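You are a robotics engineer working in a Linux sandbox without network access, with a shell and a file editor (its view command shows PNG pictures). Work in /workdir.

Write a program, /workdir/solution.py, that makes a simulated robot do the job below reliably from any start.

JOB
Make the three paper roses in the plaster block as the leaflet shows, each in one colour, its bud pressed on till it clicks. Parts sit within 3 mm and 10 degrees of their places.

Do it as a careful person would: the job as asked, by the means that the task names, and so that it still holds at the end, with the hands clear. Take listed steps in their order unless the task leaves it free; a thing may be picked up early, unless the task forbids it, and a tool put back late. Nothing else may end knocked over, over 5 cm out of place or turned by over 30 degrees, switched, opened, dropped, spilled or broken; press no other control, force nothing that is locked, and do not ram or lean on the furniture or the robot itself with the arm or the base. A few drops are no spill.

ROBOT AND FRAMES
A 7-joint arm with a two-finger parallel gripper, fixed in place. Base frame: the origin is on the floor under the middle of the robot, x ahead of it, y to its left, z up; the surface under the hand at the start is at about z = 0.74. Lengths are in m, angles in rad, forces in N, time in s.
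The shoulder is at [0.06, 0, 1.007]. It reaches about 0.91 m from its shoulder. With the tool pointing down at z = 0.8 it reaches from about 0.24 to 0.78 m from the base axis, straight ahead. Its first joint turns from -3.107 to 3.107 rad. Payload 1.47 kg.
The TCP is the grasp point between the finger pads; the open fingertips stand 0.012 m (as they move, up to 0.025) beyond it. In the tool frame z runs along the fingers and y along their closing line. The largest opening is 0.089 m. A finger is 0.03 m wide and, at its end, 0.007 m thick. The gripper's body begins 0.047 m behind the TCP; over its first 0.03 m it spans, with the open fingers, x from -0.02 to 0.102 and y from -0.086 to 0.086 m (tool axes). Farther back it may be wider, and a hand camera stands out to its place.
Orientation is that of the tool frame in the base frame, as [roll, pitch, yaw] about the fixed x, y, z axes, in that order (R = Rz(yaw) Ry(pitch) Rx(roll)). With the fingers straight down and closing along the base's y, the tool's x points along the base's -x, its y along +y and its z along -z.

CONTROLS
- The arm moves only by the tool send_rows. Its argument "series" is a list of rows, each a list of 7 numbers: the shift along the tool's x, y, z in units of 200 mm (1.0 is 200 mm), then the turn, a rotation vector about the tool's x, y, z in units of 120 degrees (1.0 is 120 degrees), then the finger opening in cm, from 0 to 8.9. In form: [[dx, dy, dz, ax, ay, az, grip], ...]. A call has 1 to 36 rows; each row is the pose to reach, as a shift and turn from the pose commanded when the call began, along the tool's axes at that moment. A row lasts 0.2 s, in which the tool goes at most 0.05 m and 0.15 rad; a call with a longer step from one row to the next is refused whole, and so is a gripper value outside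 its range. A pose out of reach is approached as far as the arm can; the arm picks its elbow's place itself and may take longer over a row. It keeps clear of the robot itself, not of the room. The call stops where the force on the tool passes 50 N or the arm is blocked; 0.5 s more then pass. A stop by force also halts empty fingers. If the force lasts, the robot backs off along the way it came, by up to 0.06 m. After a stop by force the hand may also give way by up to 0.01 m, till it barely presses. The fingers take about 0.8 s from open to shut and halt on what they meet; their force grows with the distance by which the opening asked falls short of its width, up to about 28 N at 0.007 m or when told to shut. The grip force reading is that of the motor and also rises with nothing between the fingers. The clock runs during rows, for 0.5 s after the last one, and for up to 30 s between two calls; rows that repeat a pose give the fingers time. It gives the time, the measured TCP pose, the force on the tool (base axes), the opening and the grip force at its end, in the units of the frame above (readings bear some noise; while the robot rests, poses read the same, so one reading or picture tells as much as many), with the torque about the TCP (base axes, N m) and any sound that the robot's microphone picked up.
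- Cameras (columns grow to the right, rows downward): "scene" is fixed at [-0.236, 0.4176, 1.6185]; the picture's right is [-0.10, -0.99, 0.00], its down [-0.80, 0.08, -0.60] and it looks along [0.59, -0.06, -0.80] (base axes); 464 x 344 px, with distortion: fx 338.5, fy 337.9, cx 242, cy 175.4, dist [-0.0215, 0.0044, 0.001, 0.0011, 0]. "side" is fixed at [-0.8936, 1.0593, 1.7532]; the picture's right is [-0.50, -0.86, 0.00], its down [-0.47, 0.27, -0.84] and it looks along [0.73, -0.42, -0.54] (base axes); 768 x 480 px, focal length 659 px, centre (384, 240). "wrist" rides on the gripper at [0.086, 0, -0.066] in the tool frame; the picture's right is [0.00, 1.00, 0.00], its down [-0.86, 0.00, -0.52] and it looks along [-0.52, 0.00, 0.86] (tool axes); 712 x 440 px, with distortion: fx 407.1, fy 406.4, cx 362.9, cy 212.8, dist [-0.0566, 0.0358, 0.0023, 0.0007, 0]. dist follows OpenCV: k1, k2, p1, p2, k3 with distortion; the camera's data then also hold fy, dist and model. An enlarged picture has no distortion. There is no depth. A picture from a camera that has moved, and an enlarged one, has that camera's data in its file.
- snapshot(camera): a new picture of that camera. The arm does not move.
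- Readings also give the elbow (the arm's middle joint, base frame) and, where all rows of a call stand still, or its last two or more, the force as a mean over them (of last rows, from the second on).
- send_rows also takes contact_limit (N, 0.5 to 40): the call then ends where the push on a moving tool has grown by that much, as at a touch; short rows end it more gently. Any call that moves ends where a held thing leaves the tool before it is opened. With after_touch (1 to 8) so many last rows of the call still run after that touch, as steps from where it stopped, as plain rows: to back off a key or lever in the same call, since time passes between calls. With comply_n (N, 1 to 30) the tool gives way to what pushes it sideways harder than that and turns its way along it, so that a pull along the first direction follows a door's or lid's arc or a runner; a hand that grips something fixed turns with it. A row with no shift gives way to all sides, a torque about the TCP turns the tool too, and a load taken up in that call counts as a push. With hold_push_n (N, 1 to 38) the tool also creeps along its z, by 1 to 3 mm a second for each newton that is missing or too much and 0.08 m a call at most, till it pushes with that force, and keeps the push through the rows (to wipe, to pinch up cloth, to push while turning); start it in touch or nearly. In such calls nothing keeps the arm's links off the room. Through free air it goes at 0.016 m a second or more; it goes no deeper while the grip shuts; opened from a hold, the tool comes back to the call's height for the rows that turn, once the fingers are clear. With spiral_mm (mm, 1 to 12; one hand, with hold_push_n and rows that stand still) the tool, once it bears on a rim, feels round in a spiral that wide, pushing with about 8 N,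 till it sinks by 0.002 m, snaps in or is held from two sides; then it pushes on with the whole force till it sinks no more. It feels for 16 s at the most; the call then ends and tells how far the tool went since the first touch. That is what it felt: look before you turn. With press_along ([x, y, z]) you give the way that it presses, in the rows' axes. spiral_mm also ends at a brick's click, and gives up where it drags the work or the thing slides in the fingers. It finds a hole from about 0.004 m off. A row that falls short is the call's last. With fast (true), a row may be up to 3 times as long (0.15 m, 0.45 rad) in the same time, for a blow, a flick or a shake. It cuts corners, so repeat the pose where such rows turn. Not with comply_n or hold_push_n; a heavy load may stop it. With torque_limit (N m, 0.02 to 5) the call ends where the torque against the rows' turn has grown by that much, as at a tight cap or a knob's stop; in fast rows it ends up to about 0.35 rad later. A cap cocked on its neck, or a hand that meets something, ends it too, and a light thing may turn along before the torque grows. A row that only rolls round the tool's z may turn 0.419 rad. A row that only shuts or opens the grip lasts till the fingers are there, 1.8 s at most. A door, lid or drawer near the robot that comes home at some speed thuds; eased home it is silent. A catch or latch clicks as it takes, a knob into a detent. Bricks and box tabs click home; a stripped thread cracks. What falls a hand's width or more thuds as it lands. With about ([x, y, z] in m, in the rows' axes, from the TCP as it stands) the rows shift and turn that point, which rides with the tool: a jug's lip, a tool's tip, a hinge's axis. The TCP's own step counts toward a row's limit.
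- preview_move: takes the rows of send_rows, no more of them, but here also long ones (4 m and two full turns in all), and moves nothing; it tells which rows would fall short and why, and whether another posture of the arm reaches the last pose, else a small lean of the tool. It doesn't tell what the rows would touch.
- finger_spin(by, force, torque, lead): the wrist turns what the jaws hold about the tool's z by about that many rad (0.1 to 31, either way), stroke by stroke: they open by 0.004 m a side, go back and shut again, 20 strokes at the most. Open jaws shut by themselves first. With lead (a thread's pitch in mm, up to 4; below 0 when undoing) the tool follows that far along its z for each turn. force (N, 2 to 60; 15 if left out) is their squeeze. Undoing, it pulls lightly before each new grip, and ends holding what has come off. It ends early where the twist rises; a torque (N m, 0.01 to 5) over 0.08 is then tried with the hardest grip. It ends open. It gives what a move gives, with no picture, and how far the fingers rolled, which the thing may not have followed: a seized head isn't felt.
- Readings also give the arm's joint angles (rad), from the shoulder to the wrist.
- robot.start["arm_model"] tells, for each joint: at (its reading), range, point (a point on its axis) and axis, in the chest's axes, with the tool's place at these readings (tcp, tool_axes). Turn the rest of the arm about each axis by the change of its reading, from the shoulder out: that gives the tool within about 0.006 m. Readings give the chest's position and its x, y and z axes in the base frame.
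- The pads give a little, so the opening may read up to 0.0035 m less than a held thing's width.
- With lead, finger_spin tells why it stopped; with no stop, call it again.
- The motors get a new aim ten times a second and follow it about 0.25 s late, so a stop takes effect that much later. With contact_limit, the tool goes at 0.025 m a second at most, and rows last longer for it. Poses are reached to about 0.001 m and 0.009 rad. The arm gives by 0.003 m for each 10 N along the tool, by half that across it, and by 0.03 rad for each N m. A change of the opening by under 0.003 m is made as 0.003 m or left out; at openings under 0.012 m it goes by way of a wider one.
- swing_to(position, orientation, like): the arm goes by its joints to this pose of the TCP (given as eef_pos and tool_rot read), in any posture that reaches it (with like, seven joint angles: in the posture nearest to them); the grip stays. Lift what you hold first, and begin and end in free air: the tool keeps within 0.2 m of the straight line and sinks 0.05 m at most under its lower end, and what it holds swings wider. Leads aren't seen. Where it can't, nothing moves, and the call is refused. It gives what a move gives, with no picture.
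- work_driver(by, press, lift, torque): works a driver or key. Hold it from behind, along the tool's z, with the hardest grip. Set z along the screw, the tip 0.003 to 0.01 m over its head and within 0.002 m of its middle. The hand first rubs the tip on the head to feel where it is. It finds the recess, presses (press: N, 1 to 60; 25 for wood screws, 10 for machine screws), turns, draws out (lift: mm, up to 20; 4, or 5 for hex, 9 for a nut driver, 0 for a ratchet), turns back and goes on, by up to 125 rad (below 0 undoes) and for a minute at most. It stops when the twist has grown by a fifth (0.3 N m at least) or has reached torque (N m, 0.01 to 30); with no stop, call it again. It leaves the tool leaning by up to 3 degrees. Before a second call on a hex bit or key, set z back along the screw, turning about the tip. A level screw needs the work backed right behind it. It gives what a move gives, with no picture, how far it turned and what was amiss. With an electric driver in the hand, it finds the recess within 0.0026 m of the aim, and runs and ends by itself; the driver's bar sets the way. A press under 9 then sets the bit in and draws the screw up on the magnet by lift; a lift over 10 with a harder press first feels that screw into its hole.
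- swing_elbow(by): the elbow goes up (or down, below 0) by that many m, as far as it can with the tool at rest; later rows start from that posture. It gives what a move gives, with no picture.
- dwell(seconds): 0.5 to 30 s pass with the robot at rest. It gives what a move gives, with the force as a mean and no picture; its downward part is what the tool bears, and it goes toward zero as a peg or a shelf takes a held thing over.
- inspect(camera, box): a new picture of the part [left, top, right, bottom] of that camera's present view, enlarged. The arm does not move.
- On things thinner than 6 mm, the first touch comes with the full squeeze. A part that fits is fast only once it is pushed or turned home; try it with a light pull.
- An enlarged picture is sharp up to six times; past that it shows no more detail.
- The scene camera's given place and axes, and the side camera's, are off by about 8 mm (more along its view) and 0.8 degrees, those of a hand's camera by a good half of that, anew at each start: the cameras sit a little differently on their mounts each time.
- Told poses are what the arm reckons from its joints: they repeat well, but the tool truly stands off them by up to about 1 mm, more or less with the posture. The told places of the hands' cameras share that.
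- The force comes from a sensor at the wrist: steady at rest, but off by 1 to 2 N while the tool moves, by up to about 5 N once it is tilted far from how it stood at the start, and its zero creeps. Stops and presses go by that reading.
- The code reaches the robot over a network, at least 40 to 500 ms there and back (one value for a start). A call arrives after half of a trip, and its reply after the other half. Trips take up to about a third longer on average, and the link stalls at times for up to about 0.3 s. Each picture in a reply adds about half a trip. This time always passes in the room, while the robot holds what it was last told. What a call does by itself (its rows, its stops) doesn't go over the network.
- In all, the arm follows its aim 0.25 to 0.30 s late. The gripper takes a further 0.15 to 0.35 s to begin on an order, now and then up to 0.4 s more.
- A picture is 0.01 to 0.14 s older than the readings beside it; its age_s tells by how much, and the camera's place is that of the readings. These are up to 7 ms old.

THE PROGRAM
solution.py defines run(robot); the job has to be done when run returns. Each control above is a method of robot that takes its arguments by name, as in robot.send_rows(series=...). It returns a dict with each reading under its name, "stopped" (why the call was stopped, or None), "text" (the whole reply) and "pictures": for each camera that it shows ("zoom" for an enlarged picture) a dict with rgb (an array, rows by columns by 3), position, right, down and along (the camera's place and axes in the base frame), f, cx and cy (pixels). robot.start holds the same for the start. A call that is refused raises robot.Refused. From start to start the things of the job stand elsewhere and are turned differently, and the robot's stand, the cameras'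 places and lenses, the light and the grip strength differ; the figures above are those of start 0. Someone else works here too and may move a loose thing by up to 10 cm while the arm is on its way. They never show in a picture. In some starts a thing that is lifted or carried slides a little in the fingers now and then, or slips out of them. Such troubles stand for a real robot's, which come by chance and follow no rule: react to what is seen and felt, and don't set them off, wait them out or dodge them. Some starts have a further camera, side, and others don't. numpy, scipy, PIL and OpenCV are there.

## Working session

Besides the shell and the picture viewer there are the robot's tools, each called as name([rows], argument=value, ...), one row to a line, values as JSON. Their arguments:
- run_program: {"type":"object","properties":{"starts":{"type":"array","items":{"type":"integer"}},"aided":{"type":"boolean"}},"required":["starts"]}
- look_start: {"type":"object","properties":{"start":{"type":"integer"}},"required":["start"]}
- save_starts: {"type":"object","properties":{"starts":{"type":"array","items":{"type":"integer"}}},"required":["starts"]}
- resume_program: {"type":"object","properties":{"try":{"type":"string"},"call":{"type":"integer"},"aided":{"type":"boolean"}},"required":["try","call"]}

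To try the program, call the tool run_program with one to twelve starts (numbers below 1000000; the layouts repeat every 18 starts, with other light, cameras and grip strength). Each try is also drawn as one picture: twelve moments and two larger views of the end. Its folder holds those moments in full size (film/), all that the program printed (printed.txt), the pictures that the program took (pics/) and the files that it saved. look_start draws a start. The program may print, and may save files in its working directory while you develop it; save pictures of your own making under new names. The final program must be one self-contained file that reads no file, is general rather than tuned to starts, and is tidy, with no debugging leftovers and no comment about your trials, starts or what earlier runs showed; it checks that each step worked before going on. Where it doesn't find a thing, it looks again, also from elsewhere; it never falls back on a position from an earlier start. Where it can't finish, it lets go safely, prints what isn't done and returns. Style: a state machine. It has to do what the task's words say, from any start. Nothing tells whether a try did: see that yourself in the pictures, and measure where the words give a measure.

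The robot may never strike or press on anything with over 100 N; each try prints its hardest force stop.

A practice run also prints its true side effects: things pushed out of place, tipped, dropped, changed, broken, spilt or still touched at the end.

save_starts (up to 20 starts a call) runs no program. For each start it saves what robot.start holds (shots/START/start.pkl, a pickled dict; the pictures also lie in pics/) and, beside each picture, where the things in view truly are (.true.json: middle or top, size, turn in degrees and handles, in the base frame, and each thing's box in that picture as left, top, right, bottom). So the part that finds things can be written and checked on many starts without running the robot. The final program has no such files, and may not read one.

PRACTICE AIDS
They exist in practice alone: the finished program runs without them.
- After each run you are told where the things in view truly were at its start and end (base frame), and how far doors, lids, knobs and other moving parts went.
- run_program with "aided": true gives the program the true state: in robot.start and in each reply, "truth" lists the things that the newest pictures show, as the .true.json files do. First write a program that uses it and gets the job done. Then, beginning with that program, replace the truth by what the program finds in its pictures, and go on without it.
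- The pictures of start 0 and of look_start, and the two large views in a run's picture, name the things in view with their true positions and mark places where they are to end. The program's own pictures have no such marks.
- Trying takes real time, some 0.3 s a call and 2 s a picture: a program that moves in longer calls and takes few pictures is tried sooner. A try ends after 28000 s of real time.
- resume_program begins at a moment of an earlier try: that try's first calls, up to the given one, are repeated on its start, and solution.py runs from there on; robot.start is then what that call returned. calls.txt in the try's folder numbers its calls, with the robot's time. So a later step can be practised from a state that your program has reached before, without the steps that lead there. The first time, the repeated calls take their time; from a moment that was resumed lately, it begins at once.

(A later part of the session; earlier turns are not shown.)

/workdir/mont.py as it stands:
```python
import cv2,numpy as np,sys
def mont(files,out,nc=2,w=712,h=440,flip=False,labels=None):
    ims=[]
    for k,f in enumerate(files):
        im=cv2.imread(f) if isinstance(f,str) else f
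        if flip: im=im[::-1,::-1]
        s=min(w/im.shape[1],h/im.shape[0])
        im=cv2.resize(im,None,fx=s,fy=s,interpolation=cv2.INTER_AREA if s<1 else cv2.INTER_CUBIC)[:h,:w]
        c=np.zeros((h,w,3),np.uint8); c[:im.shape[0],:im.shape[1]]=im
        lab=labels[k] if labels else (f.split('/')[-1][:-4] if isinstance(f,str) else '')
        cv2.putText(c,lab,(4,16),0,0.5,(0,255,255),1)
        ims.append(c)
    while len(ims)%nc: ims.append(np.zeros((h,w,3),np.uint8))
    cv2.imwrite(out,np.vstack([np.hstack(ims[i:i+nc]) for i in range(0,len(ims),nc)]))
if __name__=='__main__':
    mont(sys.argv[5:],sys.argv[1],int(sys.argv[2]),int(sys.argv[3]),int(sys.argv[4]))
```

```bash
cd /workdir && cat src/g_motion.py src/h_grasp.py; cat dev_run.py; cat mk.sh build.sh lg.sh ck.py sv.py
```

```text
# ---------------------------------------------------------------- moving about

class Pilot:
    """Takes the hand from place to place without touching anything."""

    MARGIN = 25.0

    def __init__(self, arm, eye, bench):
        self.arm, self.kin, self.eye, self.bench = arm, arm.kin, eye, bench
        self.load = None

    def forearm_gap(self, obstacles, joints):
        points = self.kin.forward(joints)[1]
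        return np.min(cdist(np.linspace(points[3], points[5], 6), obstacles[:, :3]) - obstacles[:, 3]) - 60

    def gap(self, obstacles, tool, joints):
        """The least gap between the things and the hand or the forearm."""
        return min(self.forearm_gap(obstacles, joints),
                   self.bench.clearance(obstacles, tool, self.arm.opening, self.load))

    def roomy(self, obstacles, tool, margin):
        """Whether the arm can stand at a pose with this gap."""
        return any(self.gap(obstacles, tool, joints) >= margin for joints in self.kin.postures(tool))

    def reaches(self, obstacles, tool):
        return any(self.forearm_gap(obstacles, joints) > 10 for joints in self.kin.postures(tool))

    def line(self, obstacles, start, goal, joints, widening=0.0):
        """Joint angles after a straight move, or None unless the gap keeps up with that at its ends."""
        length = start.distance(goal) + 150 * start.angle(goal)
        shares, gaps = np.linspace(0, 1, int(length / 15) + 2), []
        for share in shares:
            tool = start.toward(goal, share)
            joints = self.kin.solve(tool, joints)
            if joints is None:
                return None
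            gaps.append(self.gap(obstacles, tool, joints))
        needed = np.minimum(gaps[0] + widening * length * shares, gaps[-1] + widening * length * (1 - shares))
        return joints if np.all(gaps > np.minimum(needed, self.MARGIN) - 2) else None

    def arc_is_free(self, obstacles, first, last):
        postures = np.linspace(first, last, int(abs(last - first).max() / 0.06) + 2)
        return all(self.gap(obstacles, self.kin.forward(q)[0], q) > self.MARGIN for q in postures)

    def exit(self, obstacles, tool, joints, height):
        """A pose, with its joint angles, that lifts the hand straight to a height over the table."""
        points = np.r_[corners(finger_boxes(self.arm.opening)).reshape(-1, 3), corners(BODY_BOXES).reshape(-1, 3)]
        points = points if self.load is None else np.r_[points, self.load]
        rise = max(0.0, self.bench.table + height - tool(points)[:, 2].min())
        for inward in (0, 0.3, 0.7, -0.3):
            above = tool.shifted(rise * (Z - inward * heading(self.kin.azimuth(tool.p))))
            reached = self.line(obstacles, tool, above, joints)
            if reached is not None:
                return above, reached
        return None

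    def routes(self, obstacles, goal):
        """Free ways up, over by the joints and down: the poses at both ends of the arc, and its last posture."""
        postures = self.kin.postures(goal)
        for heights in ((90, 90), (90, 190), (190, 90), (190, 190), (260, 260), (330, 260), (260, 330), (330, 330),
                        (420, 420)):
            out = self.exit(obstacles, self.arm.aim, self.arm.joints, heights[0])
            for joints in postures if out else ():
                over = self.exit(obstacles, goal, joints, heights[1])
                if over and self.arc_is_free(obstacles, out[1], over[1]):
                    yield out[0], *over

    def travel(self, goal, without=None):
        """Goes straight to a near pose, else by a route, which is checked anew from each posture on the way."""
        arm, obstacles, refusals = self.arm, self.bench.obstacles(without), 0
        if (arm.aim.distance(goal) < 250 and arm.aim.angle(goal) < 1
                and self.line(obstacles, arm.aim, goal, arm.joints, 0.2) is not None):
            return self.slide(goal)
        for _ in range(25):
            route = next(itertools.islice(self.routes(obstacles, goal), refusals // 2, None), None)
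            if route is None:
                break
            out, over, joints = route
            pieces = int(abs(joints - arm.joints).max() / (0.5 if refusals % 2 else 1.3)) + 1
            posture = arm.joints + (joints - arm.joints) / pieces
            if arm.aim.distance(out) > 3:
                self.slide(out)
            elif not arm.swing(over if pieces == 1 else self.kin.forward(posture)[0], posture):
                refusals += 1
            elif pieces == 1:
                return self.slide(goal)
        raise Setback("there is no free way")

    def slide(self, goal, step=35.0):
        if self.arm.aim.distance(goal) + 100 * self.arm.aim.angle(goal) > 0.2:
            self.follow([(goal, step)])

    def follow(self, legs):
        if not self.arm.follow(legs, rest=1):
            raise Setback(self.arm.reply["stopped"] or "the arm did not get there")

    def look_at(self, point, radius, slant=0.0):
        """Two close pictures of a point from above, a hand's width apart; none if there is no room."""
        obstacles, out = self.bench.obstacles(), self.kin.azimuth(point)
        for distance, pitch, side in itertools.product((250, 300, 360), (0, 12, -15), (0, 45, -45, 90, -90)):
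            axes = hand_axes(out + side * DEG, NADIR - slant + pitch * DEG)
            pair = [self.eye.facing(point, axes, distance, (aside, -25)) for aside in (55, -55)]
            if all(self.roomy(obstacles, tool, self.MARGIN + 5) for tool in pair):
                return [self.picture(tool, point, radius) for tool in sorted(pair, key=self.arm.aim.distance)]
        return []

    def picture(self, tool, point, radius):
        self.travel(tool)
        return self.eye.close(point, radius, self.load)

    def peeks(self, tool, point, radius):
        """Poses near one of the tool, in its attitude, that show a point from its left and its right."""
        obstacles, found = self.bench.obstacles(), []
        back = -unit((tool.R[:, 0] + tool.axis) * [1, 1, 0])
        for side in (1, -1, 0):
            for aside, up, behind in ((30, 30, 30), (30, 40, 40), (30, 60, 15), (30, 80, 0), (45, 10, 60),
                                      (35, 5, 90), (50, 30, 60), (30, 15, 115), (50, 60, 60)):
                pose = tool.shifted(up * Z + behind * back + side * aside * tool.R[:, 1])
                if (len(found) < 2 and self.eye.sees(pose, point, radius, self.load)
                        and self.roomy(obstacles, pose, 8)):
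                    found.append(pose)
                    break
        return sorted(found, key=self.arm.aim.distance)
# ---------------------------------------------------------------- choosing grasps

Grasp = namedtuple("Grasp", "pose size width cost family")
Placing = namedtuple("Placing", "pose tool cost")
RELEASE = 8.0
MAX_DROP = 8


def grasp_at(tips, axes, size, width, cost, *family):
    """A grasp in the part's frame, from the middle of the fingertips.

    The part gives from its size to the width. Grasps of one family differ only by the part's symmetry.
    """
    return Grasp(Pose(tips - finger_reach(width) * axes[:, 2], axes), size, width, cost, family)


def tips_round(point, axes, slant, depth):
    """The middle of slanting fingertips that take in a point and end only so far below it."""
    beyond = depth if slant == 0 else 0.65 * depth
    inset = min(15.0, (depth - beyond * np.cos(slant) + 1e-6) / max(np.sin(slant), 1e-9))
    return point + (15 - inset) * axes[:, 0] + beyond * axes[:, 2]


def bowl_grasps(shape):
    """Across the rim; the calyx only by two of its points."""
    width = {CALYX: 52.7, LARGE: 52.3, MEDIUM: 40.5, SMALL: 28.0}[shape]
    for side in range(30, 390, 60 if shape is CALYX else 15):
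        for pitch, depth in [(0, 4.5)] + [(pitch, 7) for pitch in (0, 15, -15, 30, -30, 45, -45, 60, -60)]:
            axes = hand_axes(side * DEG, pitch * DEG)
            yield grasp_at(shape.height * Z + depth * axes[:, 2], axes, 2 * shape.span, width,
                           abs(pitch) / 15 + 0.3 * (side % 60 != 30) + 7 - depth, side % 60, pitch, depth)


def stem_grasps():
    """By the spike: from above with the leaves out of the camera's way, or from the side."""
    for side, pitch in itertools.product((90, 70, 110, 50, 130, -90, -70, -110, -50, -130), (0, 15, -15, 30, 45)):
        yield grasp_at((COLLAR + 4 + 6.5 * abs(np.tan(pitch * DEG))) * Z, hand_axes(side * DEG, pitch * DEG), 20, 4,
                       abs(pitch) / 15 + abs(abs(side) - 90) / 60, side, pitch)
    for side, pitch in itertools.product(range(0, 360, 10), (90, 110, 130, -90, -70, -50)):
        axes = hand_axes(side * DEG, pitch * DEG)
        yield grasp_at(tips_round(125 * Z, axes, abs(wrap(pitch - 90, 180)) * DEG, 4.5), axes, 10, 4, 2, side, pitch)


def bud_grasps():
    """By its upper half, to be fitted; or any way, to be laid down better. Its upper side counts as x."""
    for side in range(0, 360, 15):
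        for pitch, beyond in ((90, 5), (90, 3), (78, 0), (45, 0), (30, -4), (15, -9), (0, -15)):
            axes = hand_axes(side * DEG, pitch * DEG)
            corner = beyond * heading(side * DEG) + (13 if pitch > 30 else 16) * Z
            yield grasp_at(corner + 15 * axes[:, 0], axes, 15.6, 15, (5 - beyond) / 4 if pitch > 45 else pitch / 15,
                           pitch, beyond)
    for side, slant in itertools.product(range(0, 360, 90), (0, 15, 30, 45)):
        axes = turn(-Y * np.pi / 2).T @ hand_axes(side * DEG, slant * DEG)
        size = 28.0 if side % 180 else 15.6
        yield grasp_at(tips_round(14 * Z, axes, slant * DEG, 5.2), axes, size, size - 0.5, 2 + side % 180 / 60,
                       side, slant, None)


GRASPS = {STEM: list(stem_grasps()), BUD: list(bud_grasps()),
          **{shape: list(bowl_grasps(shape)) for shape in (CALYX, LARGE, MEDIUM, SMALL)}}


def picks(bench, obstacles, part):
    """The free grasps of a part, each with its cost and the opening to come with, the best first."""
    obstacles = obstacles[np.linalg.norm(obstacles[:, :3] - part.pose.p, axis=1) < 420]
    upward = Pose(0 * Z, turn(Z * np.arctan2(part.pose.R[2, 1], part.pose.R[2, 0]) * (part.shape is BUD)))
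    found = []
    for grasp in GRASPS[part.shape]:
        grasp = grasp._replace(pose=upward * grasp.pose)
        tool = part.pose * grasp.pose
        slant = np.pi - tool.tilt
        if slant > 65 * DEG:
            continue
        options = []
        for spare in (12, 7):
            gap = min(bench.clearance(obstacles, tool.shifted(-back * tool.axis), opening) for back, opening in
                      ((0, grasp.width), (0, grasp.size + spare), (20, grasp.size + spare), (45, grasp.size + spare)))
            options.append((max(0.0, 4 - gap) + (12 - spare) / 5, gap, grasp.size + spare))
            if gap > 4:
                break
        penalty, gap, opening = min(options)
        if gap > 0.5:
            found.append((grasp.cost + penalty + slant / (30 * DEG), grasp, opening))
    return sorted(found, key=lambda pick: pick[0])


def strain(joints):
    """A cost for postures near the ends of the joints' ranges or near a straight wrist."""
    excess = [1.3 - joints[3], joints[3] - 2.6, 0.5 - abs(joints[5]), joints[5] - 2.3, abs(joints[6]) - 2.3]
    return abs(joints[4]) / 2 + 4 * np.maximum(excess, 0).sum()


def placings(pilot, obstacles, targets, held, width):
    """The ways to bring a held part to one of its target poses, or so far over it that the fingers fit."""
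    kin, found = pilot.kin, []
    for target in targets:
        drop, lack = 0, np.inf
        while lack > 0 and drop <= MAX_DROP:
            pose = target.shifted(drop * Z)
            tool = pose * held.inverse()
            lack = 2 - min(pilot.bench.clearance(obstacles, tool, opening) for opening in (width, width + RELEASE))
            drop += max(0.0, np.ceil(lack))
        postures = kin.postures(tool) if lack <= 0 else []
        if postures and kin.postures(tool.shifted(70 * Z)):
            joints = postures[0]
            room = pilot.bench.clearance(obstacles, tool.shifted(40 * Z), width)
            forearm = pilot.forearm_gap(obstacles, joints)
            if forearm > 10:
                found.append(Placing(pose, tool, drop / 2 + strain(joints) + max(0.0, 35 - min(room, forearm)) / 8))
    return sorted(found, key=lambda placing: placing.cost)


def resting_way(pilot, shape, held):
    """The best way to lay a held part on a free place: a bowl as upright as can be, others on their side."""
    bench, obstacles, found = pilot.bench, pilot.bench.obstacles(), []
    for rank, place in enumerate(bench.free_places(pilot.kin.shoulder, shape.radius)):
        for side, share in itertools.product(np.arange(0, 360, 30) * DEG, (1, 0.75, 0.5, 0.25)):
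            axes = hand_axes(side) @ held.R
            wanted = Z if isinstance(shape, Bowl) else unit(axes[:, 2] * [1, 1, 0] + 1e-6 * X)
            angle = np.arccos(np.clip(axes[:, 2] @ wanted, -1, 1))
            axes = turn(unit(np.cross(axes[:, 2], wanted)) * angle * share) @ axes
            pose = Pose(place - axes @ shape.middle, axes)
            pose = pose.shifted((place[2] - pose(shape.skin)[:, 2].min()) * Z)
            inward = max(0.0, -pose.axis @ heading(pilot.kin.azimuth(place)))
            found.append((rank + (1 - share) * angle / (5 * DEG) + 6 * inward, pose))
    best = None
    for cost, pose in sorted(found, key=lambda entry: entry[0]):
        if best and cost >= best.cost:
            break
        for way in placings(pilot, obstacles, [pose], held, pilot.arm.opening):
            if best is None or cost + way.cost < best.cost:
                best = way._replace(cost=cost + way.cost)
    return best
import pickle,time,traceback,os,sys
np.set_printoptions(precision=2,suppress=True,linewidth=200)
DEV=dict(stop=None,resume=None,loud=False)
LOG=open('log.txt','w'); STORE=[]; CK={}
def log(*a,loud=False):
    print(*a,file=LOG); LOG.flush()
    if loud or DEV['loud']: print(*a)
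def ps(p): return f'{p.p} tilt {p.tilt/DEG:.1f} spin {p.spin/DEG:.1f}'
class Spy:
    def __init__(s,r): s.r=r; s.last_truth=s.q=None; s.start=r.start; s.Refused=r.Refused; s.n=0; s.truth={}; s.clock=0
    def __getattr__(s,name):
        f=getattr(s.r,name)
        def call(**kw):
            s.n+=1
            try: r=f(**kw)
            except s.Refused as e: s.n-=1; log('   REFUSED',s.n,name,e,*([np.array(kw['like']),np.array(kw['position'])*1000,'from',s.q] if 'like' in kw else [])); raise
            s.clock=r.get('clock',s.clock); s.q=np.array(r['joint angles']) if 'joint angles' in r else s.q
            for t in r.get('truth',[]): s.truth[t['name']+str(np.round(t['centre'],2))]=t
            s.last_truth=r.get('truth') or getattr(s,'last_truth',None)
            if name in('send_rows','swing_to'):
                ex={k:v for k,v in kw.items() if k not in('series','position','orientation','like')}
                snd=[l for l in r['text'].split('\n') if any(w in l.lower() for w in('sound','click','thud','heard'))]
                log(f'   {s.n} {name[:5]} {len(kw.get("series",[]))} {ex or ""} p',np.array(r['eef_pos'])*1000,'w %.1f'%(r['grip_width']*1000),'F',np.array(r['ft_force']),r['stopped'] or '',snd or '',*(['q',np.array(r['joint angles']),'want',np.array(kw['like']),np.array(kw['position'])*1000] if name=='swing_to' else []))
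            return r
        return call
def _store(f):
    def g(s,*a,**k):
        v=f(s,*a,**k); v.index=len(STORE); spy=s.arm.robot
        STORE.append(dict(png=cv2.imencode('.jpg',v.rgb,[1,97,cv2.IMWRITE_JPEG_SAMPLING_FACTOR,cv2.IMWRITE_JPEG_SAMPLING_FACTOR_444])[1],f=v.f,c=v.centre,p=v.tool.p,R=v.tool.R,screens=list(v.screens),call=spy.n,state=DEV.get('state'),fits=[],truth=getattr(spy,'last_truth',None)))
        log(f'   {spy.n} picture #{v.index}')
        return v
    return g
Eye.wide=_store(Eye.wide); Eye.close=_store(Eye.close)
_fit,_depth=fit,[0]
def _note(name,shape,views,r,start=None):
    log(f'   {name} {shape.name} #{[getattr(v,"index",None) for v in views]} sup {r.support:.2f} det {r.detail:.2f} n {r.count}',ps(r.pose),'' if start is None else f'moved {r.pose(shape.middle)-start(shape.middle)} {r.pose.angle(start)/DEG:.1f}deg')
    for v in views:
        if hasattr(v,'index'): STORE[v.index]['fits'].append((shape.name,r.pose.p,r.pose.R,r.support,r.detail))
def fit(shape,colour,views,pose,*a,**k):
    r=_fit(shape,colour,views,pose,*a,**k)
    if not _depth[0]: _note('fit',shape,views,r,pose)
    return r
def _quiet(f,note=None):
    def g(*a,**k):
        _depth[0]+=1
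        try: r=f(*a,**k)
        finally: _depth[0]-=1
        if note and not _depth[0]: note(a,r)
        return r
    return g
recognise=_quiet(recognise,lambda a,r:_note('recognise',a[0],a[2],r))
recognise_standing=_quiet(recognise_standing,lambda a,r:_note('standing',STEM,a[0],r))
recognise_held=_quiet(recognise_held,lambda a,r:_note('held',a[0],[a[2]],r,a[3]))
Bench.update=_quiet(Bench.update,lambda a,r:log('   spots',[(s.colour,*np.int32(s.middle[:2]).tolist(),round(s.radius),'S'*s.standing) for s in a[0].spots]))
SHAPES={s.name:s for s in (STEM,*LAYERS)}
def checkpoint(j):
    b=j.bench; P=lambda p:p and (p.p,p.R)
    return dict(v2=1,call=j.arm.robot.n,left=len(j.steps),mount=P(j.eye.mount),mat=j.eye.palette.mat,block=P(b.block),table=b.table,leaflet=P(b.leaflet),spots=[tuple(s) for s in b.spots],
      roses=[[(p.shape.name,p.colour,P(p.pose)) for p in r] for r in b.roses],mats=b.mats.astype(np.float16),free=b.free,aim=P(j.arm.aim),grip=j.arm.grip)
def restore(j,c):
    P=lambda p:p and Pose(*p)
    j.steps=STEPS[-c['left']-(0 if c.get('v2') else 3):]; j.eye.mount=P(c['mount']); j.eye.palette=Palette.__new__(Palette); j.eye.palette.mat=c['mat']; j.eye.palette.known=True
    b=j.bench=Bench(P(c['block'])); b.table=c['table']; b.leaflet=P(c['leaflet']); b.spots=[Spot(*s) for s in c['spots']]
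    b.roses=[[Part(SHAPES[n],co,P(p)) for n,co,p in r] for r in c['roses']]; b.mats=c['mats'].astype(np.float32); b.free=c['free']; b.mosaic=bench_mosaic([],2.0)
    if not c.get('v2'):
        for r in b.roses:
            if r:
                by=(r[3+(len(r)>4)].pose.p-r[0].pose.p)*[1,1,0]; r[:]=[p._replace(pose=Pose([*(r[0].pose.p+by)[:2],p.pose.p[2]],p.pose.R)) for p in r]
    j.arm.aim=P(c['aim']); j.arm.grip=c['grip']; j.pilot=Pilot(j.arm,j.eye,b)
class Stop(BaseException): pass
def _state(name):
    f=getattr(Job,name)
    def g(j):
        st=j.steps[0] if j.steps else None
        DEV['state']=f'{len(STEPS)-len(j.steps)}:{name}'
        if name=='begin' and j.setbacks==0 and not j.tried:
            CK.setdefault(len(STEPS)-len(j.steps),checkpoint(j))
            if DEV['stop'] is not None and len(STEPS)-len(j.steps)>=DEV['stop']: raise Stop()
        if name!='begin': log(f'{DEV["state"]} {st and st.shape and st.shape.name} {st and st.rose} call {j.arm.robot.n} t {j.arm.robot.clock:.0f} real {time.time()-T0:.0f}')
        try: return f(j)
        except Exception as e:
            if not isinstance(e,Setback): log(traceback.format_exc()[-900:],loud=True)
            log(f'SETBACK {DEV["state"]} {st and st.shape and st.shape.name} call {j.arm.robot.n}: {str(e)[:110]}',loud=True); raise
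    setattr(Job,name,g)
for _n in 'begin review straighten survey calibrate locate grasp align insert release press verify recover finish give_up set_down'.split():
    if hasattr(Job,_n): _state(_n)
def _tell(name,show):
    f=getattr(Job,name)
    def g(j,*a,**k):
        t=time.process_time(); r=f(j,*a,**k); log(f'   {name} ({time.process_time()-t:.1f}s)',show(j,r)); return r
    setattr(Job,name,g)
_tell('choose_grasp',lambda j,r:f'cost {r[0].cost:.1f} open {r[1]:.0f} in part: {ps(r[0].pose)} tool {ps(j.part.pose*r[0].pose)}')
_tell('bring',lambda j,r:f'err {j.arm.pose.p-j.arm.aim.p} part err {(j.arm.pose*j.held).p-(j.arm.aim*j.held).p} at {(j.arm.pose*j.held).p} seat {j.placing.pose.p} cost {j.placing.cost:.1f} x {j.arm.aim.R[:,0]} z {j.arm.aim.axis}')
_tell('measure_held',lambda j,r:f'held {j.held.p} axis {j.held.axis}')
def run(robot):
    global T0; T0=time.time()
    spy=Spy(robot); saved=None
    if DEV['resume']:
        saved=pickle.load(open(f'/workdir/runs/{DEV["resume"][0]}/ck.pkl','rb'))
        spy.start={**saved['start'],**{k:v for k,v in robot.start.items() if k!='pictures'}}; spy.start['pictures']=saved['start']['pictures']
    job=Job(spy)
    if saved:
        c=saved['ck'][DEV['resume'][1]]; restore(job,c); spy.n=c['call']; job.survey_=job.survey; 
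        first=[True]
        def survey():
            if first[0]: first[0]=False; return job.begin
            return job.survey_()
        job.survey=survey
    try: job.run()
    except Stop: pass
    except Exception: log(traceback.format_exc()[-1500:],loud=True)
    log(f'END left {len(job.steps)} calls {spy.n} pictures {len(STORE)} t {spy.clock:.0f} real {time.time()-T0:.0f} cpu {time.process_time():.0f}',loud=True)
    st={k:v for k,v in spy.start.items() if k!='pictures'}; st['pictures']={'wrist':job.eye.lens}
    pickle.dump(dict(start=st,ck=CK),open('ck.pkl','wb'))
    pickle.dump(dict(views=STORE,mount=(job.eye.mount.p,job.eye.mount.R),mat=job.eye.palette and job.eye.palette.mat),open('store.pkl','wb'))
#!/bin/bash
# mk.sh "python statements" : dev build with options
cd /workdir; echo "$1" > /tmp/opt.py; ./build.sh dev_run.py /tmp/opt.py; python3 -c "import ast;ast.parse(open('solution.py').read())"
#!/bin/bash
# build.sh [extra files] -> solution.py ; lib.py is always the plain concatenation
cd /workdir; python3 - "$@" <<'PY'
import glob,sys
parts=[open(f).read().strip('\n') for f in sorted(glob.glob('src/*.py'))]
text='\n\n\n'.join(parts)+'\n'
open('lib.py','w').write(text)
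if sys.argv[1:]!=['lib']:
    open('solution.py','w').write(text+''.join('\n\n'+open(f).read() for f in sys.argv[1:]))
PY
#!/bin/bash
# lg.sh RUN FROM TO [all]: log of steps FROM..TO
awk -v a=$2 -v b=$3 '/^[0-9]+:/{split($1,x,":"); s=x[1]+0} s>=a && s<=b' /workdir/runs/$1/log.txt | if [ -z "$4" ]; then grep -v -E "picture #|swing 0  p.*\]  *$|send_ [0-9]+  p.*\]  *$"; else grep -v "picture #"; fi | sed -e 's/stopped in row/STOP/; s/: the force on the tool changed[^[]*/ /; s/  */ /g' | cut -c1-220
import pickle,sys
print({k:c['call'] for k,c in pickle.load(open(f'/workdir/runs/{sys.argv[1]}/ck.pkl','rb'))['ck'].items()})
"""sv.py RUN i j k.. | state-substring : montage of stored views with fits"""
from dev import *
SH={s.name:s for s in (STEM,SPIKE,BLOCK,LEAFLET,*LAYERS)}
def views(run):
    s=pickle.load(open(f'runs/{run}/store.pkl','rb')); eye=FakeEye(); eye.mount=Pose(*s['mount'])
    eye.palette=Palette.__new__(Palette); eye.palette.mat=s['mat']
    out=[]
    for d in s['views']:
        v=mkview(eye,d); v.d=d; out.append(v)
    return out
if __name__=='__main__':
    V=views(sys.argv[1]); args=sys.argv[2:]; raw='raw' in args; args=[a for a in args if a!='raw']
    idx=[int(a) for a in args] if args[0].lstrip('-').isdigit() else [i for i,v in enumerate(V) if any(a in v.d['state'] for a in args)]
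    ims=[]
    for i in idx:
        v=V[i]; im=bgr(v,0.75)
        if not raw:
            for n,p,R,s,d in v.d['fits']: draw(v,SH[n],Pose(p,R),im=im,r=1.0 if len(idx)<7 else 1.5)
        ims.append(im)
    nc=1 if len(idx)==1 else 2 if len(idx)<=4 else 3 if len(idx)<=9 else 4 if len(idx)<=16 else 6
    w=min(900,1500//nc)
    mont(ims,'v/a.png',nc,w,int(w*0.75),labels=[f'{i} {V[i].d["state"]}' for i in idx])
```

```bash
cd /workdir && ./lg.sh 021_start7 17 20 | cut -c1-200 | head -150; ls runs/021_start7
```

```text
17:locate bud 2 call 748 t 0 real 0
 recognise bud #[0, 1] sup 0.68 det 0.63 n 174 [466.4 268.92 744.74] tilt 70.2 spin 126.1 
17:grasp bud 2 call 752 t 1077 real 9
 choose_grasp (0.4s) cost 0.0 open 28 in part: [16.3 12.04 28. ] tilt 90.0 spin 36.4 tool [484.99 263.09 773.29] tilt 160.2 spin 162.6
 fit bud #[2] sup 0.76 det 0.70 n 91 [466.08 268.83 745.4 ] tilt 70.3 spin 128.0 moved [-0.27 0.08 0.64] 1.5deg
 757 send_ 9 {'contact_limit': 4} p [484.1 263.5 773.5] w 28.1 F [-1. -0.2 0.7] 
 held bud #[3] sup 0.63 det 0.63 n 71 [465.55 268.72 791.11] tilt 35.4 spin -176.3 moved [-4.87 1.13 -2.83] 64.7deg
 measure_held (0.8s) held [-30.95 -0.07 28.88] axis [ 0.82 -0.02 -0.57]
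17:align bud 2 call 760 t 1091 real 26
 762 swing 0 p [482.3 257.4 859.2] w 15.7 F [-1.1 -0.8 0.3] q [ 0.41 0.27 0.16 2.01 -0.08 0.94 0.17] want [ 0.41 0.27 0.15 2.02 -0.08 0.94 0.17] [482.13 257.53 859.13]
 763 swing 0 p [461.4 307.7 877.9] w 15.7 F [-1.7 -1.3 0.4] q [ 0.39 0.41 0.11 1.77 0.37 1.26 -1.01] want [ 0.42 0.41 0.08 1.77 0.38 1.26 -1.02] [461.55 307.68 877.29]
 764 swing 0 p [457.5 384. 946.6] w 15.7 F [-2.5 -0.5 -0.5] q [ 0.39 0.56 0.04 1.53 0.83 1.56 -2.19] want [ 0.43 0.56 0. 1.53 0.85 1.58 -2.2 ] [457.36 383.59 946.44]
 fit small ring #[4, 5] sup 0.89 det 0.81 n 337 [439.42 461.34 877.56] tilt 1.5 spin 53.5 moved [ 0.44 0.29 -0.09] 0.8deg
 bring (0.0s) err [-0.19 0.02 0.02] part err [-0.18 -0.01 0.01] at [439. 461.18 913.58] seat [439.19 461.21 884.57] cost 1.5 x [-0.41 0.4 0.82] z [-0.61 0.54 -0.57]
 held bud #[6] sup 0.77 det 0.66 n 65 [445.1 456.66 923.89] tilt 33.9 spin -55.9 moved [0.67 0.69 8. ] 47.7deg
 measure_held (0.8s) held [-26.86 0.44 16.75] axis [ 1. -0. -0.02]
 fit spike #[4, 5, 6] sup 0.84 det 0.00 n 65 [439.74 461.76 754.63] tilt 0.0 spin 22.9 moved [0.44 0.55 0.06] 0.1deg
SETBACK 17:align bud call 769: the part has shifted in the fingers
17:recover bud 2 call 769 t 1104 real 48
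 held bud #[7] sup 0.80 det 0.65 n 66 [445.79 456.85 968.73] tilt 36.4 spin -90.7 moved [ 0.28 -0.06 -0.59] 35.3deg
 measure_held (0.8s) held [-27.49 0.94 16.3 ] axis [ 1. -0.03 0.02]
17:align bud 2 call 772 t 1108 real 55
 773 swing 0 p [466.1 352.9 924.9] w 15.1 F [-3.2 1.6 0.6] q [ 0.27 0.37 0.02 2.31 1.88 1.44 -2.68] want [ 0.29 0.37 -0. 2.31 1.89 1.44 -2.68] [466.33 353.38 924.75]
 fit small ring #[8, 9] sup 0.81 det 0.22 n 253 [438.58 460.01 877.01] tilt 1.1 spin 53.6 moved [-1.39 -1.94 -0.6 ] 0.6deg
 bring (0.0s) err [-0.11 0.04 0.16] part err [-0.15 -0.01 0.13] at [438.19 459.85 913.15] seat [438.35 459.87 888.02] cost 3.5 x [ 0.03 -0.02 1. ] z [0.05 1. 0.02]
 held bud #[10] sup 0.69 det 0.62 n 60 [437.71 461.06 913. ] tilt 2.3 spin -141.8 moved [-0.22 0.72 -0.16] 2.4deg
 measure_held (0.8s) held [-27.71 0.4 17.43] axis [ 1. -0.01 -0.01]
 fit spike #[8, 9, 10] sup 0.90 det 0.00 n 64 [439.07 460.96 754.38] tilt 0.1 spin 22.9 moved [0.53 0.99 0.36] 0.0deg
17:insert bud 2 call 778 t 1115 real 68
 bring (0.0s) err [0.04 0.25 0.43] part err [-0.01 0.26 0.43] at [438.86 461.11 896.81] seat [438.89 460.87 888.38] cost 3.5 x [0.01 0.01 1. ] z [ 0.05 1. -0.01]
 780 send_ 9 {'contact_limit': 5} p [437.9 444. 915.4] w 15.1 F [-3.4 1.7 0.5] 
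 781 send_ 1 {'contact_limit': 5} p [436.9 442.9 916.8] w 15.1 F [-3.3 1.9 0.4] 
17:release bud 2 call 781 t 1121 real 81
17:press bud 2 call 783 t 1124 real 86
 786 swing 0 p [ 350.5 494.2 1036. ] w 0.0 F [-2.1 -0.5 0. ] q [ 0.62 0.24 0.11 1.79 1. 1.25 -1.2 ] want [ 0.64 0.23 0.08 1.79 1. 1.26 -1.2 ] [ 350.41 494.01 1036.59]
 787 swing 0 p [ 438. 460. 1023.8] w 0.0 F [-1.1 -0.7 0.2] q [ 0.87 0.43 0.01 1.31 -0. 1.4 0.01] want [ 0.88 0.42 -0. 1.32 -0. 1.4 0. ] [ 437.64 459.48 1023.85]
 789 send_ 20 {'contact_limit': 3} p [437.7 460.1 936.3] w 0.0 F [-1. -0.7 1.1] STOP 18 
 790 send_ 3 {'contact_limit': 36} p [438. 459.7 936. ] w 0.0 F [-1. -0.7 3.4] 
 791 send_ 3 {'contact_limit': 36} p [438.2 460. 935.8] w 0.0 F [-1.2 -0.8 5.8] 
 792 send_ 3 {'contact_limit': 36} p [438.1 460.2 935.8] w 0.0 F [-1.2 -0.8 8.3] 
 793 send_ 3 {'contact_limit': 36} p [439. 461.1 935.6] w 0.0 F [-1.4 -0.8 10.2] 
 794 send_ 3 {'contact_limit': 36} p [438.8 461.1 935.3] w 0.0 F [-1.2 -0.5 11.4] 
 795 send_ 3 {'contact_limit': 36} p [439.4 461.8 934.9] w 0.0 F [-0.9 -0.4 13.6] 
 796 send_ 3 {'contact_limit': 36} p [439.6 461.9 934.2] w 0.0 F [-1.1 -0.6 14.8] ['heard: snap']
18:review None 0 call 797 t 1149 real 155
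 fit large ring #[11, 12] sup 0.89 det 0.00 n 176 [290.05 397.28 867.73] tilt 0.2 spin 53.2 moved [-1.2 -0.83 -0.11] 0.0deg
19:review None 1 call 801 t 1153 real 161
 fit large ring #[13, 14] sup 0.46 det 0.00 n 172 [367.92 426.11 865.06] tilt 1.9 spin 52.4 moved [ 3.65 -2.05 -0.34] 0.8deg
SETBACK 19:review None call 805: the rose is not as it was left
19:recover None 1 call 805 t 1156 real 167
19:survey None 1 call 807 t 1160 real 170
 808 swing 0 p [ 549.8 -189.4 1103.8] w 9.9 F [-1.7 0. 0.1] q [-0.38 -0.03 -0.09 1.76 0.27 1.19 -1.03] want [-0.48 -0.03 0.01 1.77 0.27 1.19 -1.03] [ 549.49 -188.65 1103.57]
 809 swing 0 p [ 375. -451.7 1106.4] w 9.9 F [-1.6 -0.5 0.5] q [-1.02 0.19 -0.09 1.45 0.34 1.45 -1.43] want [-1.06 0.19 -0.05 1.45 0.33 1.44 -1.42] [ 375.56 -451.15 1106.56]
 810 swing 0 p [ 64.6 -564.5 1104.2] w 9.9 F [-1.5 0.3 0.6] q [-1.73 0.41 -0. 1.14 0.39 1.7 -1.81] want [-1.73 0.41 -0. 1.14 0.39 1.69 -1.81] [ 65.84 -564.96 1103.5 ]
 fit block #[26, 27, 25, 28] sup 0.62 det 0.37 n 460 [363.72 428.86 789.24] tilt 0.0 spin 23.1 moved [-0.54 0.59 0.02] 0.0deg
 fit block #[26, 27, 25, 28] sup 0.62 det 0.38 n 460 [363.71 428.86 789.24] tilt 0.0 spin 23.1 moved [3.71 0.86 0.02] 3.1deg
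 spots [(6, 664, -218, 19, ''), (6, 678, -248, 6, ''), (6, 654, -174, 6, '')]
19:review None 1 call 840 t 1191 real 219
 841 swing 0 p [ 137.9 534.5 1023.1] w 9.9 F [-1.5 -0.9 0. ] q [ 0.9 0.1 0.57 1.81 -0.13 1.09 -0.65] want [ 0.94 0.1 0.54 1.82 -0.13 1.08 -0.65] [ 137.34 534.42 1022.55]
 842 swing 0 p [ 283.8 404.5 1026.9] w 9.9 F [-1.9 0.4 0. ] q [ 1.06 -0.41 0.02 2.48 -0.1 0.53 0.21] want [ 1.08 -0.4 -0. 2.48 -0.13 0.53 0.23] [ 283.49 404.65 1026.84]
 fit large ring #[30, 31] sup 0.61 det 0.00 n 172 [368.38 425.8 865.74] tilt 2.0 spin 52.3 moved [ 4.12 -2.34 0.35] 1.0deg
19:straighten None 1 call 845 t 1198 real 227
 848 send_ 20 {'contact_limit': 3} p [370.2 426.3 935.3] w 0.0 F [-1. -0.8 0.7] STOP 18 
19:review None 1 call 849 t 1210 real 251
 fit large ring #[32, 33] sup 0.62 det 0.00 n 175 [368.24 426.27 866.09] tilt 1.2 spin 52.3 moved [ 3.78 -2.26 0.7 ] 1.0deg
19:straighten None 1 call 853 t 1214 real 256
 856 send_ 20 {'contact_limit': 3} p [370.2 425.9 935.4] w 0.0 F [-1.1 -1.1 1. ] STOP 18 
19:review None 1 call 857 t 1226 real 279
 fit large ring #[34, 35] sup 0.60 det 0.00 n 173 [367.98 426.3 865.77] tilt 1.1 spin 52.5 moved [ 3.5 -2.21 0.38] 0.9deg
19:straighten None 1 call 861 t 1230 real 284
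 864 send_ 20 {'contact_limit': 3} p [369.4 426. 935.4] w 0.0 F [-1.1 -1.2 1. ] STOP 17 
19:review None 1 call 865 t 1241 real 307
 fit large ring #[36, 37] sup 0.60 det 0.00 n 174 [367.91 426.57 866.09] tilt 1.0 spin 51.9 moved [ 3.43 -1.92 0.7 ] 1.3deg
19:straighten None 1 call 869 t 1245 real 312
 872 send_ 20 {'contact_limit': 3} p [369.4 426.4 935.3] w 0.0 F [-1.1 -0.9 1.2] STOP 18 
19:review None 1 call 873 t 1256 real 335
 fit large ring #[38, 39] sup 0.61 det 0.00 n 174 [367.82 426.78 866.16] tilt 1.1 spin 52.1 moved [ 3.34 -1.75 0.77] 1.2deg
20:review None 2 call 877 t 1260 real 341
 fit large ring #[40, 41] sup 0.86 det 0.00 n 174 [438.57 463.83 868.17] tilt 1.6 spin 53.8 moved [0.77 4.46 0.52] 1.8deg
20:straighten None 2 call 881 t 1263 real 347
 884 send_ 20 {'contact_limit': 3} p [439.7 465.6 935.2] w 0.0 F [-1.3 -1.2 1.1] STOP 18 
20:review None 2 call 885 t 1275 real 371
 fit large ring #[42, 43] sup 0.87 det 0.00 n 180 [435.93 462.18 868.19] tilt 0.8 spin 53.7 moved [-2.25 2.58 0.54] 1.3deg
20:straighten None 2 call 889 t 1279 real 377
 892 send_ 20 {'contact_limit': 3} p [435.6 463.9 935.2] w 0.0 F [-1. -1.2 0.9] STOP 19 
20:review None 2 call 893 t 1290 real 398
 fit large ring #[44, 45] sup 0.91 det 0.00 n 178 [436.37 460.04 868.34] tilt 0.2 spin 53.7 moved [-1.8 0.3 0.7] 0.9deg
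20:straighten None 2 call 897 t 1294 real 403
 900 send_ 20 {'contact_limit': 3} p [436.6 459.9 935.3] w 0.0 F [-1. -0.9 0.7] STOP 18 
20:review None 2 call 901 t 1305 real 421
 fit large ring #[46, 47] sup 0.91 det 0.00 n 177 [436.46 459.7 868.39] tilt 0.3 spin 53.7 moved [-1.69 -0.07 0.74] 0.8deg
20:straighten None 2 call 905 t 1308 real 426
 908 send_ 20 {'contact_limit': 3} p [436.5 459.9 935.2] w 0.0 F [-1.1 -0.8 0.9] STOP 18 
20:review None 2 call 909 t 1319 real 443
 fit large ring #[48, 49] sup 0.90 det 0.00 n 177 [436.27 459.65 868.44] tilt 0.5 spin 53.7 moved [-1.87 -0.16 0.79] 0.9deg
calls.txt
ck.pkl
film
film.png
log.txt
pics
printed.txt
solution.py
store.pkl
```

```bash
cd /workdir && python3 sv.py 021_start7 3 6 7 10 13 30 38 48 49
```

```text
(no output)
```

View /workdir/v/a.png

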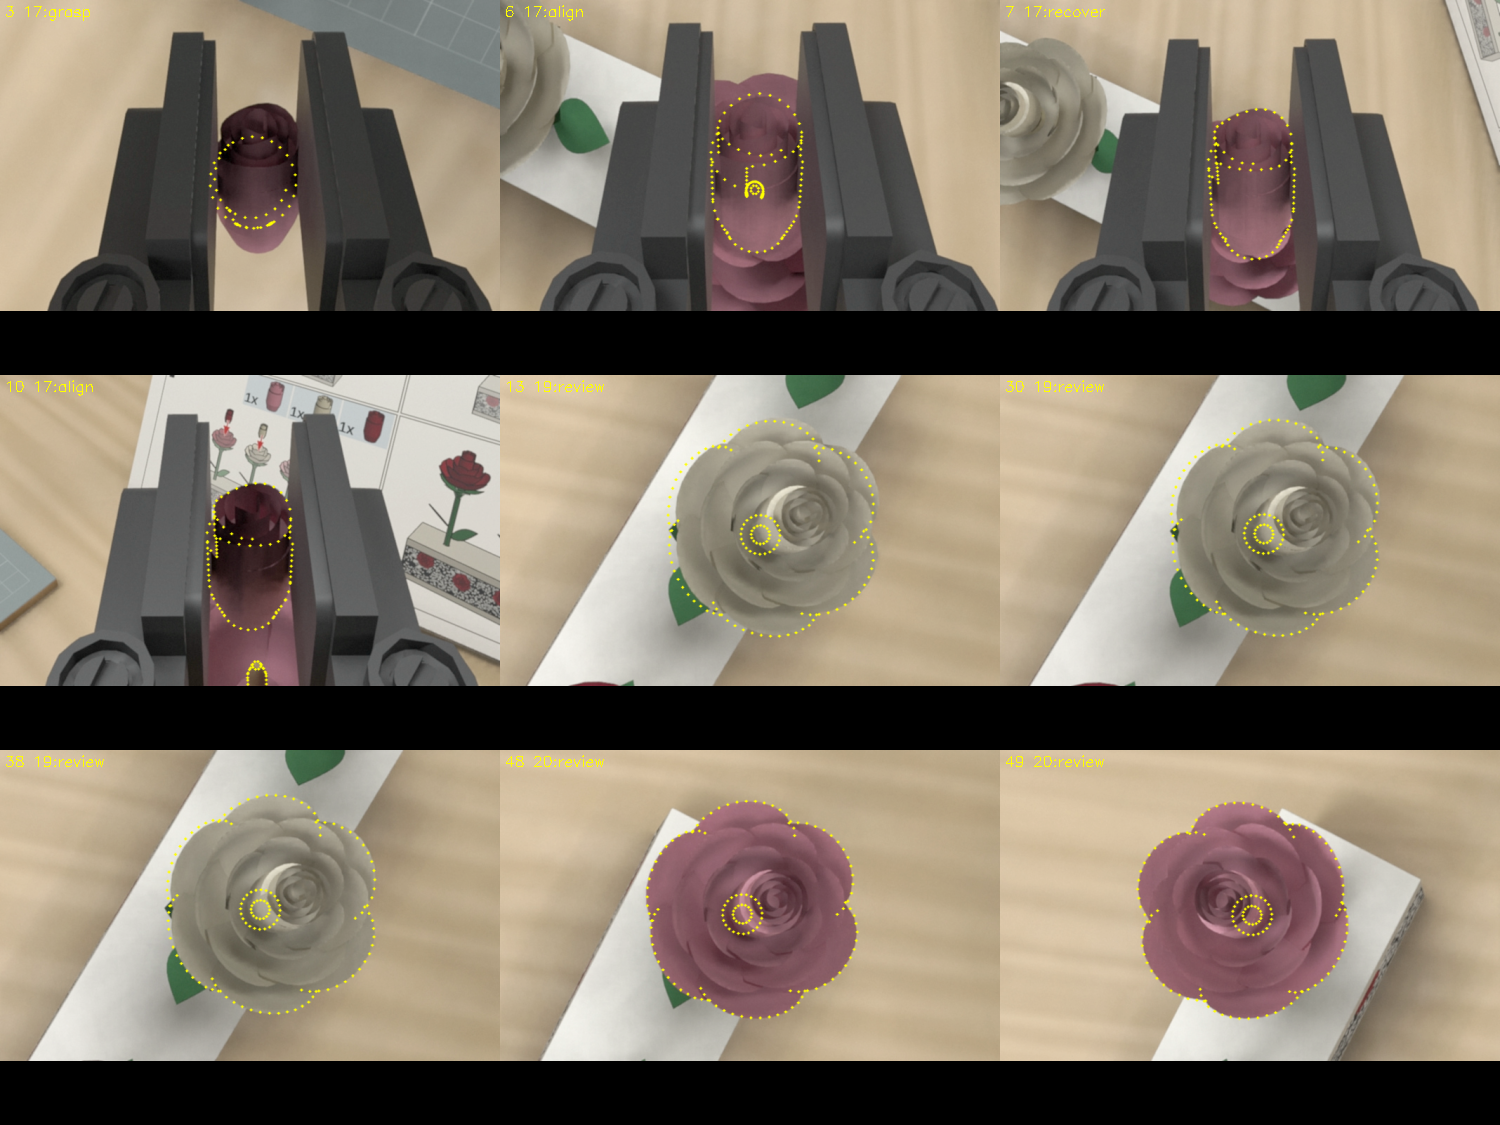

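View /workdir/runs/021_start7/film.png

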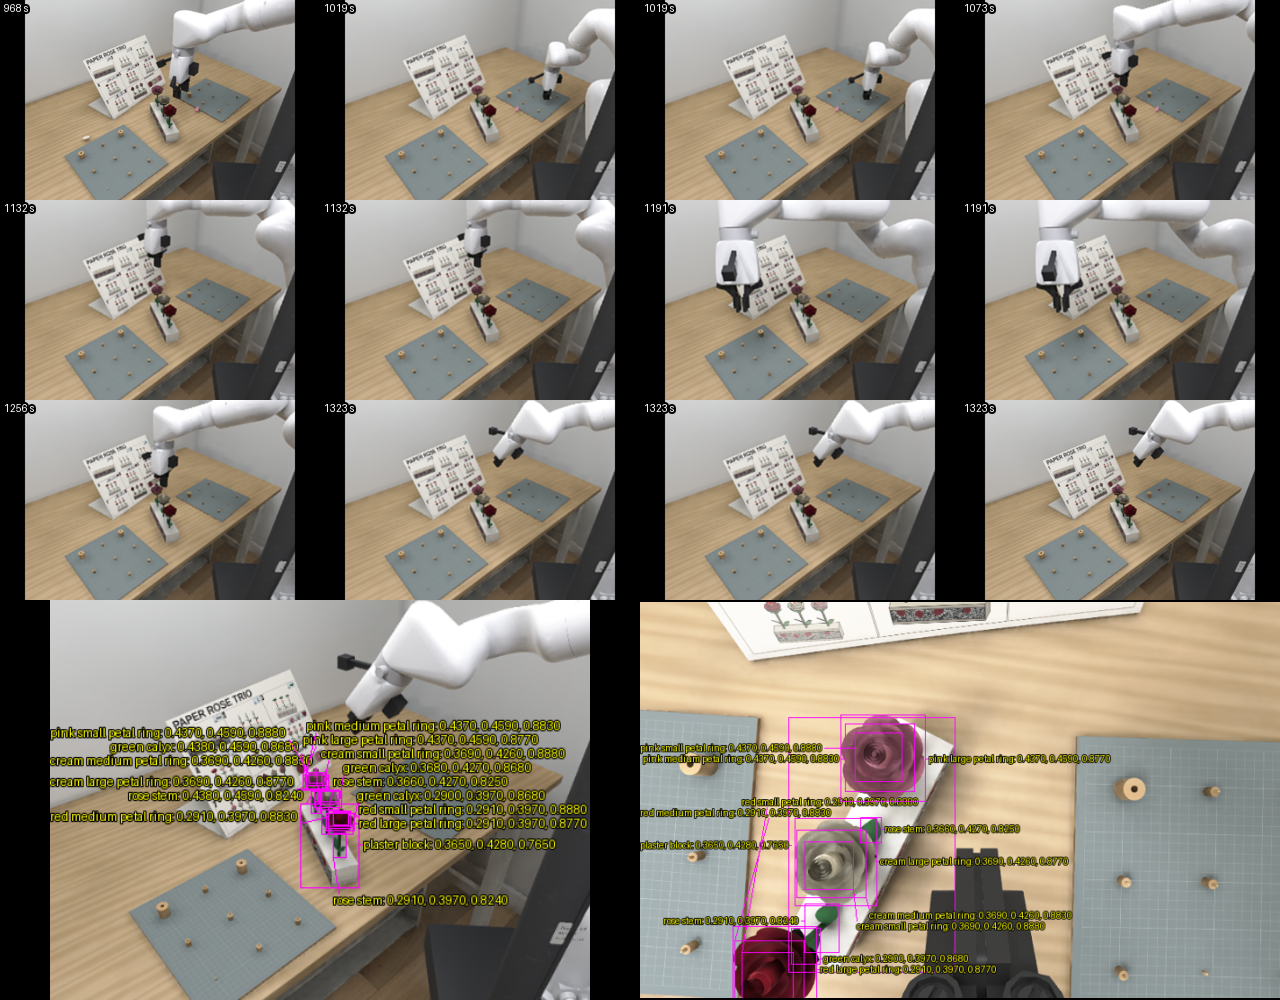

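```bash
cd /workdir && cat dev.py | head -70; cat off.py; ls runs
```

```text
import pickle,cv2,numpy as np,sys,time,os
os.system('./build.sh lib')
from lib import *
import lib
from mont import mont
np.set_printoptions(precision=2,suppress=True,linewidth=200)
class FakeEye(Eye):
    def __init__(s): s.mount=CAMERA; s.palette=None
def mkview(eye,d):
    A=d['R']@CAMERA.R
    pic=dict(f=d['f'],cx=d['c'][0],cy=d['c'][1],rgb=cv2.imdecode(d['png'],1),right=A[:,0],down=A[:,1],along=A[:,2])
    v=View(eye,pic,d['p'],d['screens'] if 'screens' in d else list(corners(finger_boxes(d['opening']+1)+[-1,1]))); v.truth=d.get('truth'); return v
def load(run):
    s=pickle.load(open(f'runs/{run}/store.pkl','rb')); eye=FakeEye()
    V={k:mkview(eye,d) for k,d in s.items() if k!='truth'}
    return eye,V,s.get('truth')
def bgr(v,g=1.0): return np.clip(255*(v.rgb/255.)**g,0,255).astype(np.uint8)[...,::-1].copy()
def dots(im,uv,col=(0,255,255),r=1.3):
    for q in np.reshape(uv,(-1,2)):
        if np.all(abs(q)<5000): cv2.circle(im,tuple(int(x) for x in q*8),int(r*8),col,-1,cv2.LINE_AA,3)
RUNS=['009_start0','009_start7','009_start9','009_start11']
PAL=np.array([[60,0,60],[0,0,0],[140,120,90],[60,120,170],[0,200,0],[0,0,230],[255,255,255],[220,130,255]],np.uint8)
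def prep(run):
    eye,V,T=load(run); S=[v for k,v in V.items() if k.startswith('survey')]
    eye.palette=Palette(S); b=find_block(S,790)
    top=calibrate(eye,S+[v for k,v in V.items() if k.startswith('cal')],b)
    for v in V.values():
        for k in ('covered','classes'): v.__dict__.pop(k,None)
    return eye,V,T,S,b,top
def draw(v,shape,pose,g=0.7,im=None,r=1.2):
    im=bgr(v,g) if im is None else im
    P,N,W,D=shape.edges(pose.local(v.camera.p)); uv=v.project(pose(P))
    dots(im,uv[W==1],r=r); dots(im,uv[W<1],(255,255,0),r=r); return im
def kind(name):
    sh=STEM if 'stem' in name else CALYX if 'calyx' in name else LARGE if 'large' in name else MEDIUM if 'medium' in name else SMALL if 'small' in name else BUD
    co=RED if 'red' in name else PINK if 'pink' in name else CREAM if 'cream' in name else GREEN
    return sh,co
def old_eye():
    eye=FakeEye(); eye.mount=Pose(CAMERA.p+[-2.173,5.558,4.809],turn(np.array([-2.784,-1.352,4.795])*1e-3)@CAMERA.R)
    eye.palette=Palette([old_view(eye,'004_start2/calyx_top'),old_view(eye,'004_start2/calyx_side')]); return eye
def old_view(eye,n,opening=88):
    d=pickle.load(open(f'runs/{n}.pkl','rb')); return View(eye,d['pic'],d['p']*1000,list(corners(finger_boxes(opening+1)+[-1,1])))
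def refit(build,x,sig,items,reaches,pose_sig=[.5,.5,.5,.01,.01,.05]):
    """items: [view,pose,colour(,sig)] ; joint GN on shape params and per-view poses"""
    x0=np.array(x,float); x=x0.copy(); P0=[it[1] for it in items]; n=len(x)
    for reach in reaches:
        sh=build(x); shs=[build(x+1e-5*e) for e in np.eye(n)]
        H=np.diag(1/np.array(sig,float)**2); g=-H@(x-x0); back=[]
        for it,p0 in zip(items,P0):
            v,pose,co=it[:3]; e=pose.local(v.camera.p); P,N,W,D=sh.edges(e); W=W*0+1
            off,cl,seen=find_edges(v,pose(P),N@pose.R.T,reach,co)
            Js=np.zeros((len(P),n))
            for i,s2 in enumerate(shs):
                P2=s2.edges(e)[0]
                if len(P2)==len(P): Js[:,i]=np.clip(((P2-P)*N).sum(1)/1e-5,-30,30)
            Nw=N@pose.R.T; Jp=np.c_[Nw,np.cross(pose(P)-pose.p,Nw)]
            w=W*cl*seen/(1+(off/(0.4*reach))**2)/(0.1+.4*reach)**2
            A=np.diag(1/np.array(it[3] if len(it)>3 else pose_sig)**2); away=np.r_[pose.p-p0.p,turn_vector(pose.R@p0.R.T)]
            Hpp=Jp.T*w@Jp+A; gp=Jp.T*w@off-A@away; Hsp=Js.T*w@Jp; K=np.linalg.inv(Hpp)
            H=H+Js.T*w@Js-Hsp@K@Hsp.T; g=g+Js.T*w@off-Hsp@K@gp; back.append((K,gp,Hsp))
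        dx=np.linalg.solve(H,g); x=x+dx
        for it,(K,gp,Hsp) in zip(items,back):
            d=K@(gp-Hsp.T@dx); it[1]=Pose(it[1].p+d[:3],turn(d[3:])@it[1].R)
    return x
"""offline job from a checkpoint"""
import os,sys,pickle,numpy as np
os.chdir('/workdir'); os.system('./build.sh lib')
src=open('lib.py').read()+'\n'+open('dev_run.py').read().replace("open('log.txt','w')","open('/tmp/off_log.txt','w')")
exec(compile(src,'off_lib','exec'),globals())
class Still:
    class Refused(Exception): pass
    def __init__(s,start): s.start=start; s.n=0; s.clock=0
def offline(run,k,opening=None):
    saved=pickle.load(open(f'runs/{run}/ck.pkl','rb')); j=Job(Still(saved['start'])); restore(j,saved['ck'][k])
    if opening is not None: j.arm.reply=dict(j.arm.reply,grip_width=opening/1000)
    return j
002_start2
003_start2
004_start2
005_start2
006_start2
007_start2
008_start2
009_start0
009_start11
009_start7
009_start9
010_start7
011_start7
012_start7
013_start7
014_start7
015_start7
016_start7
017_start7
018_start7
019_start7
020_start7
021_start7
```

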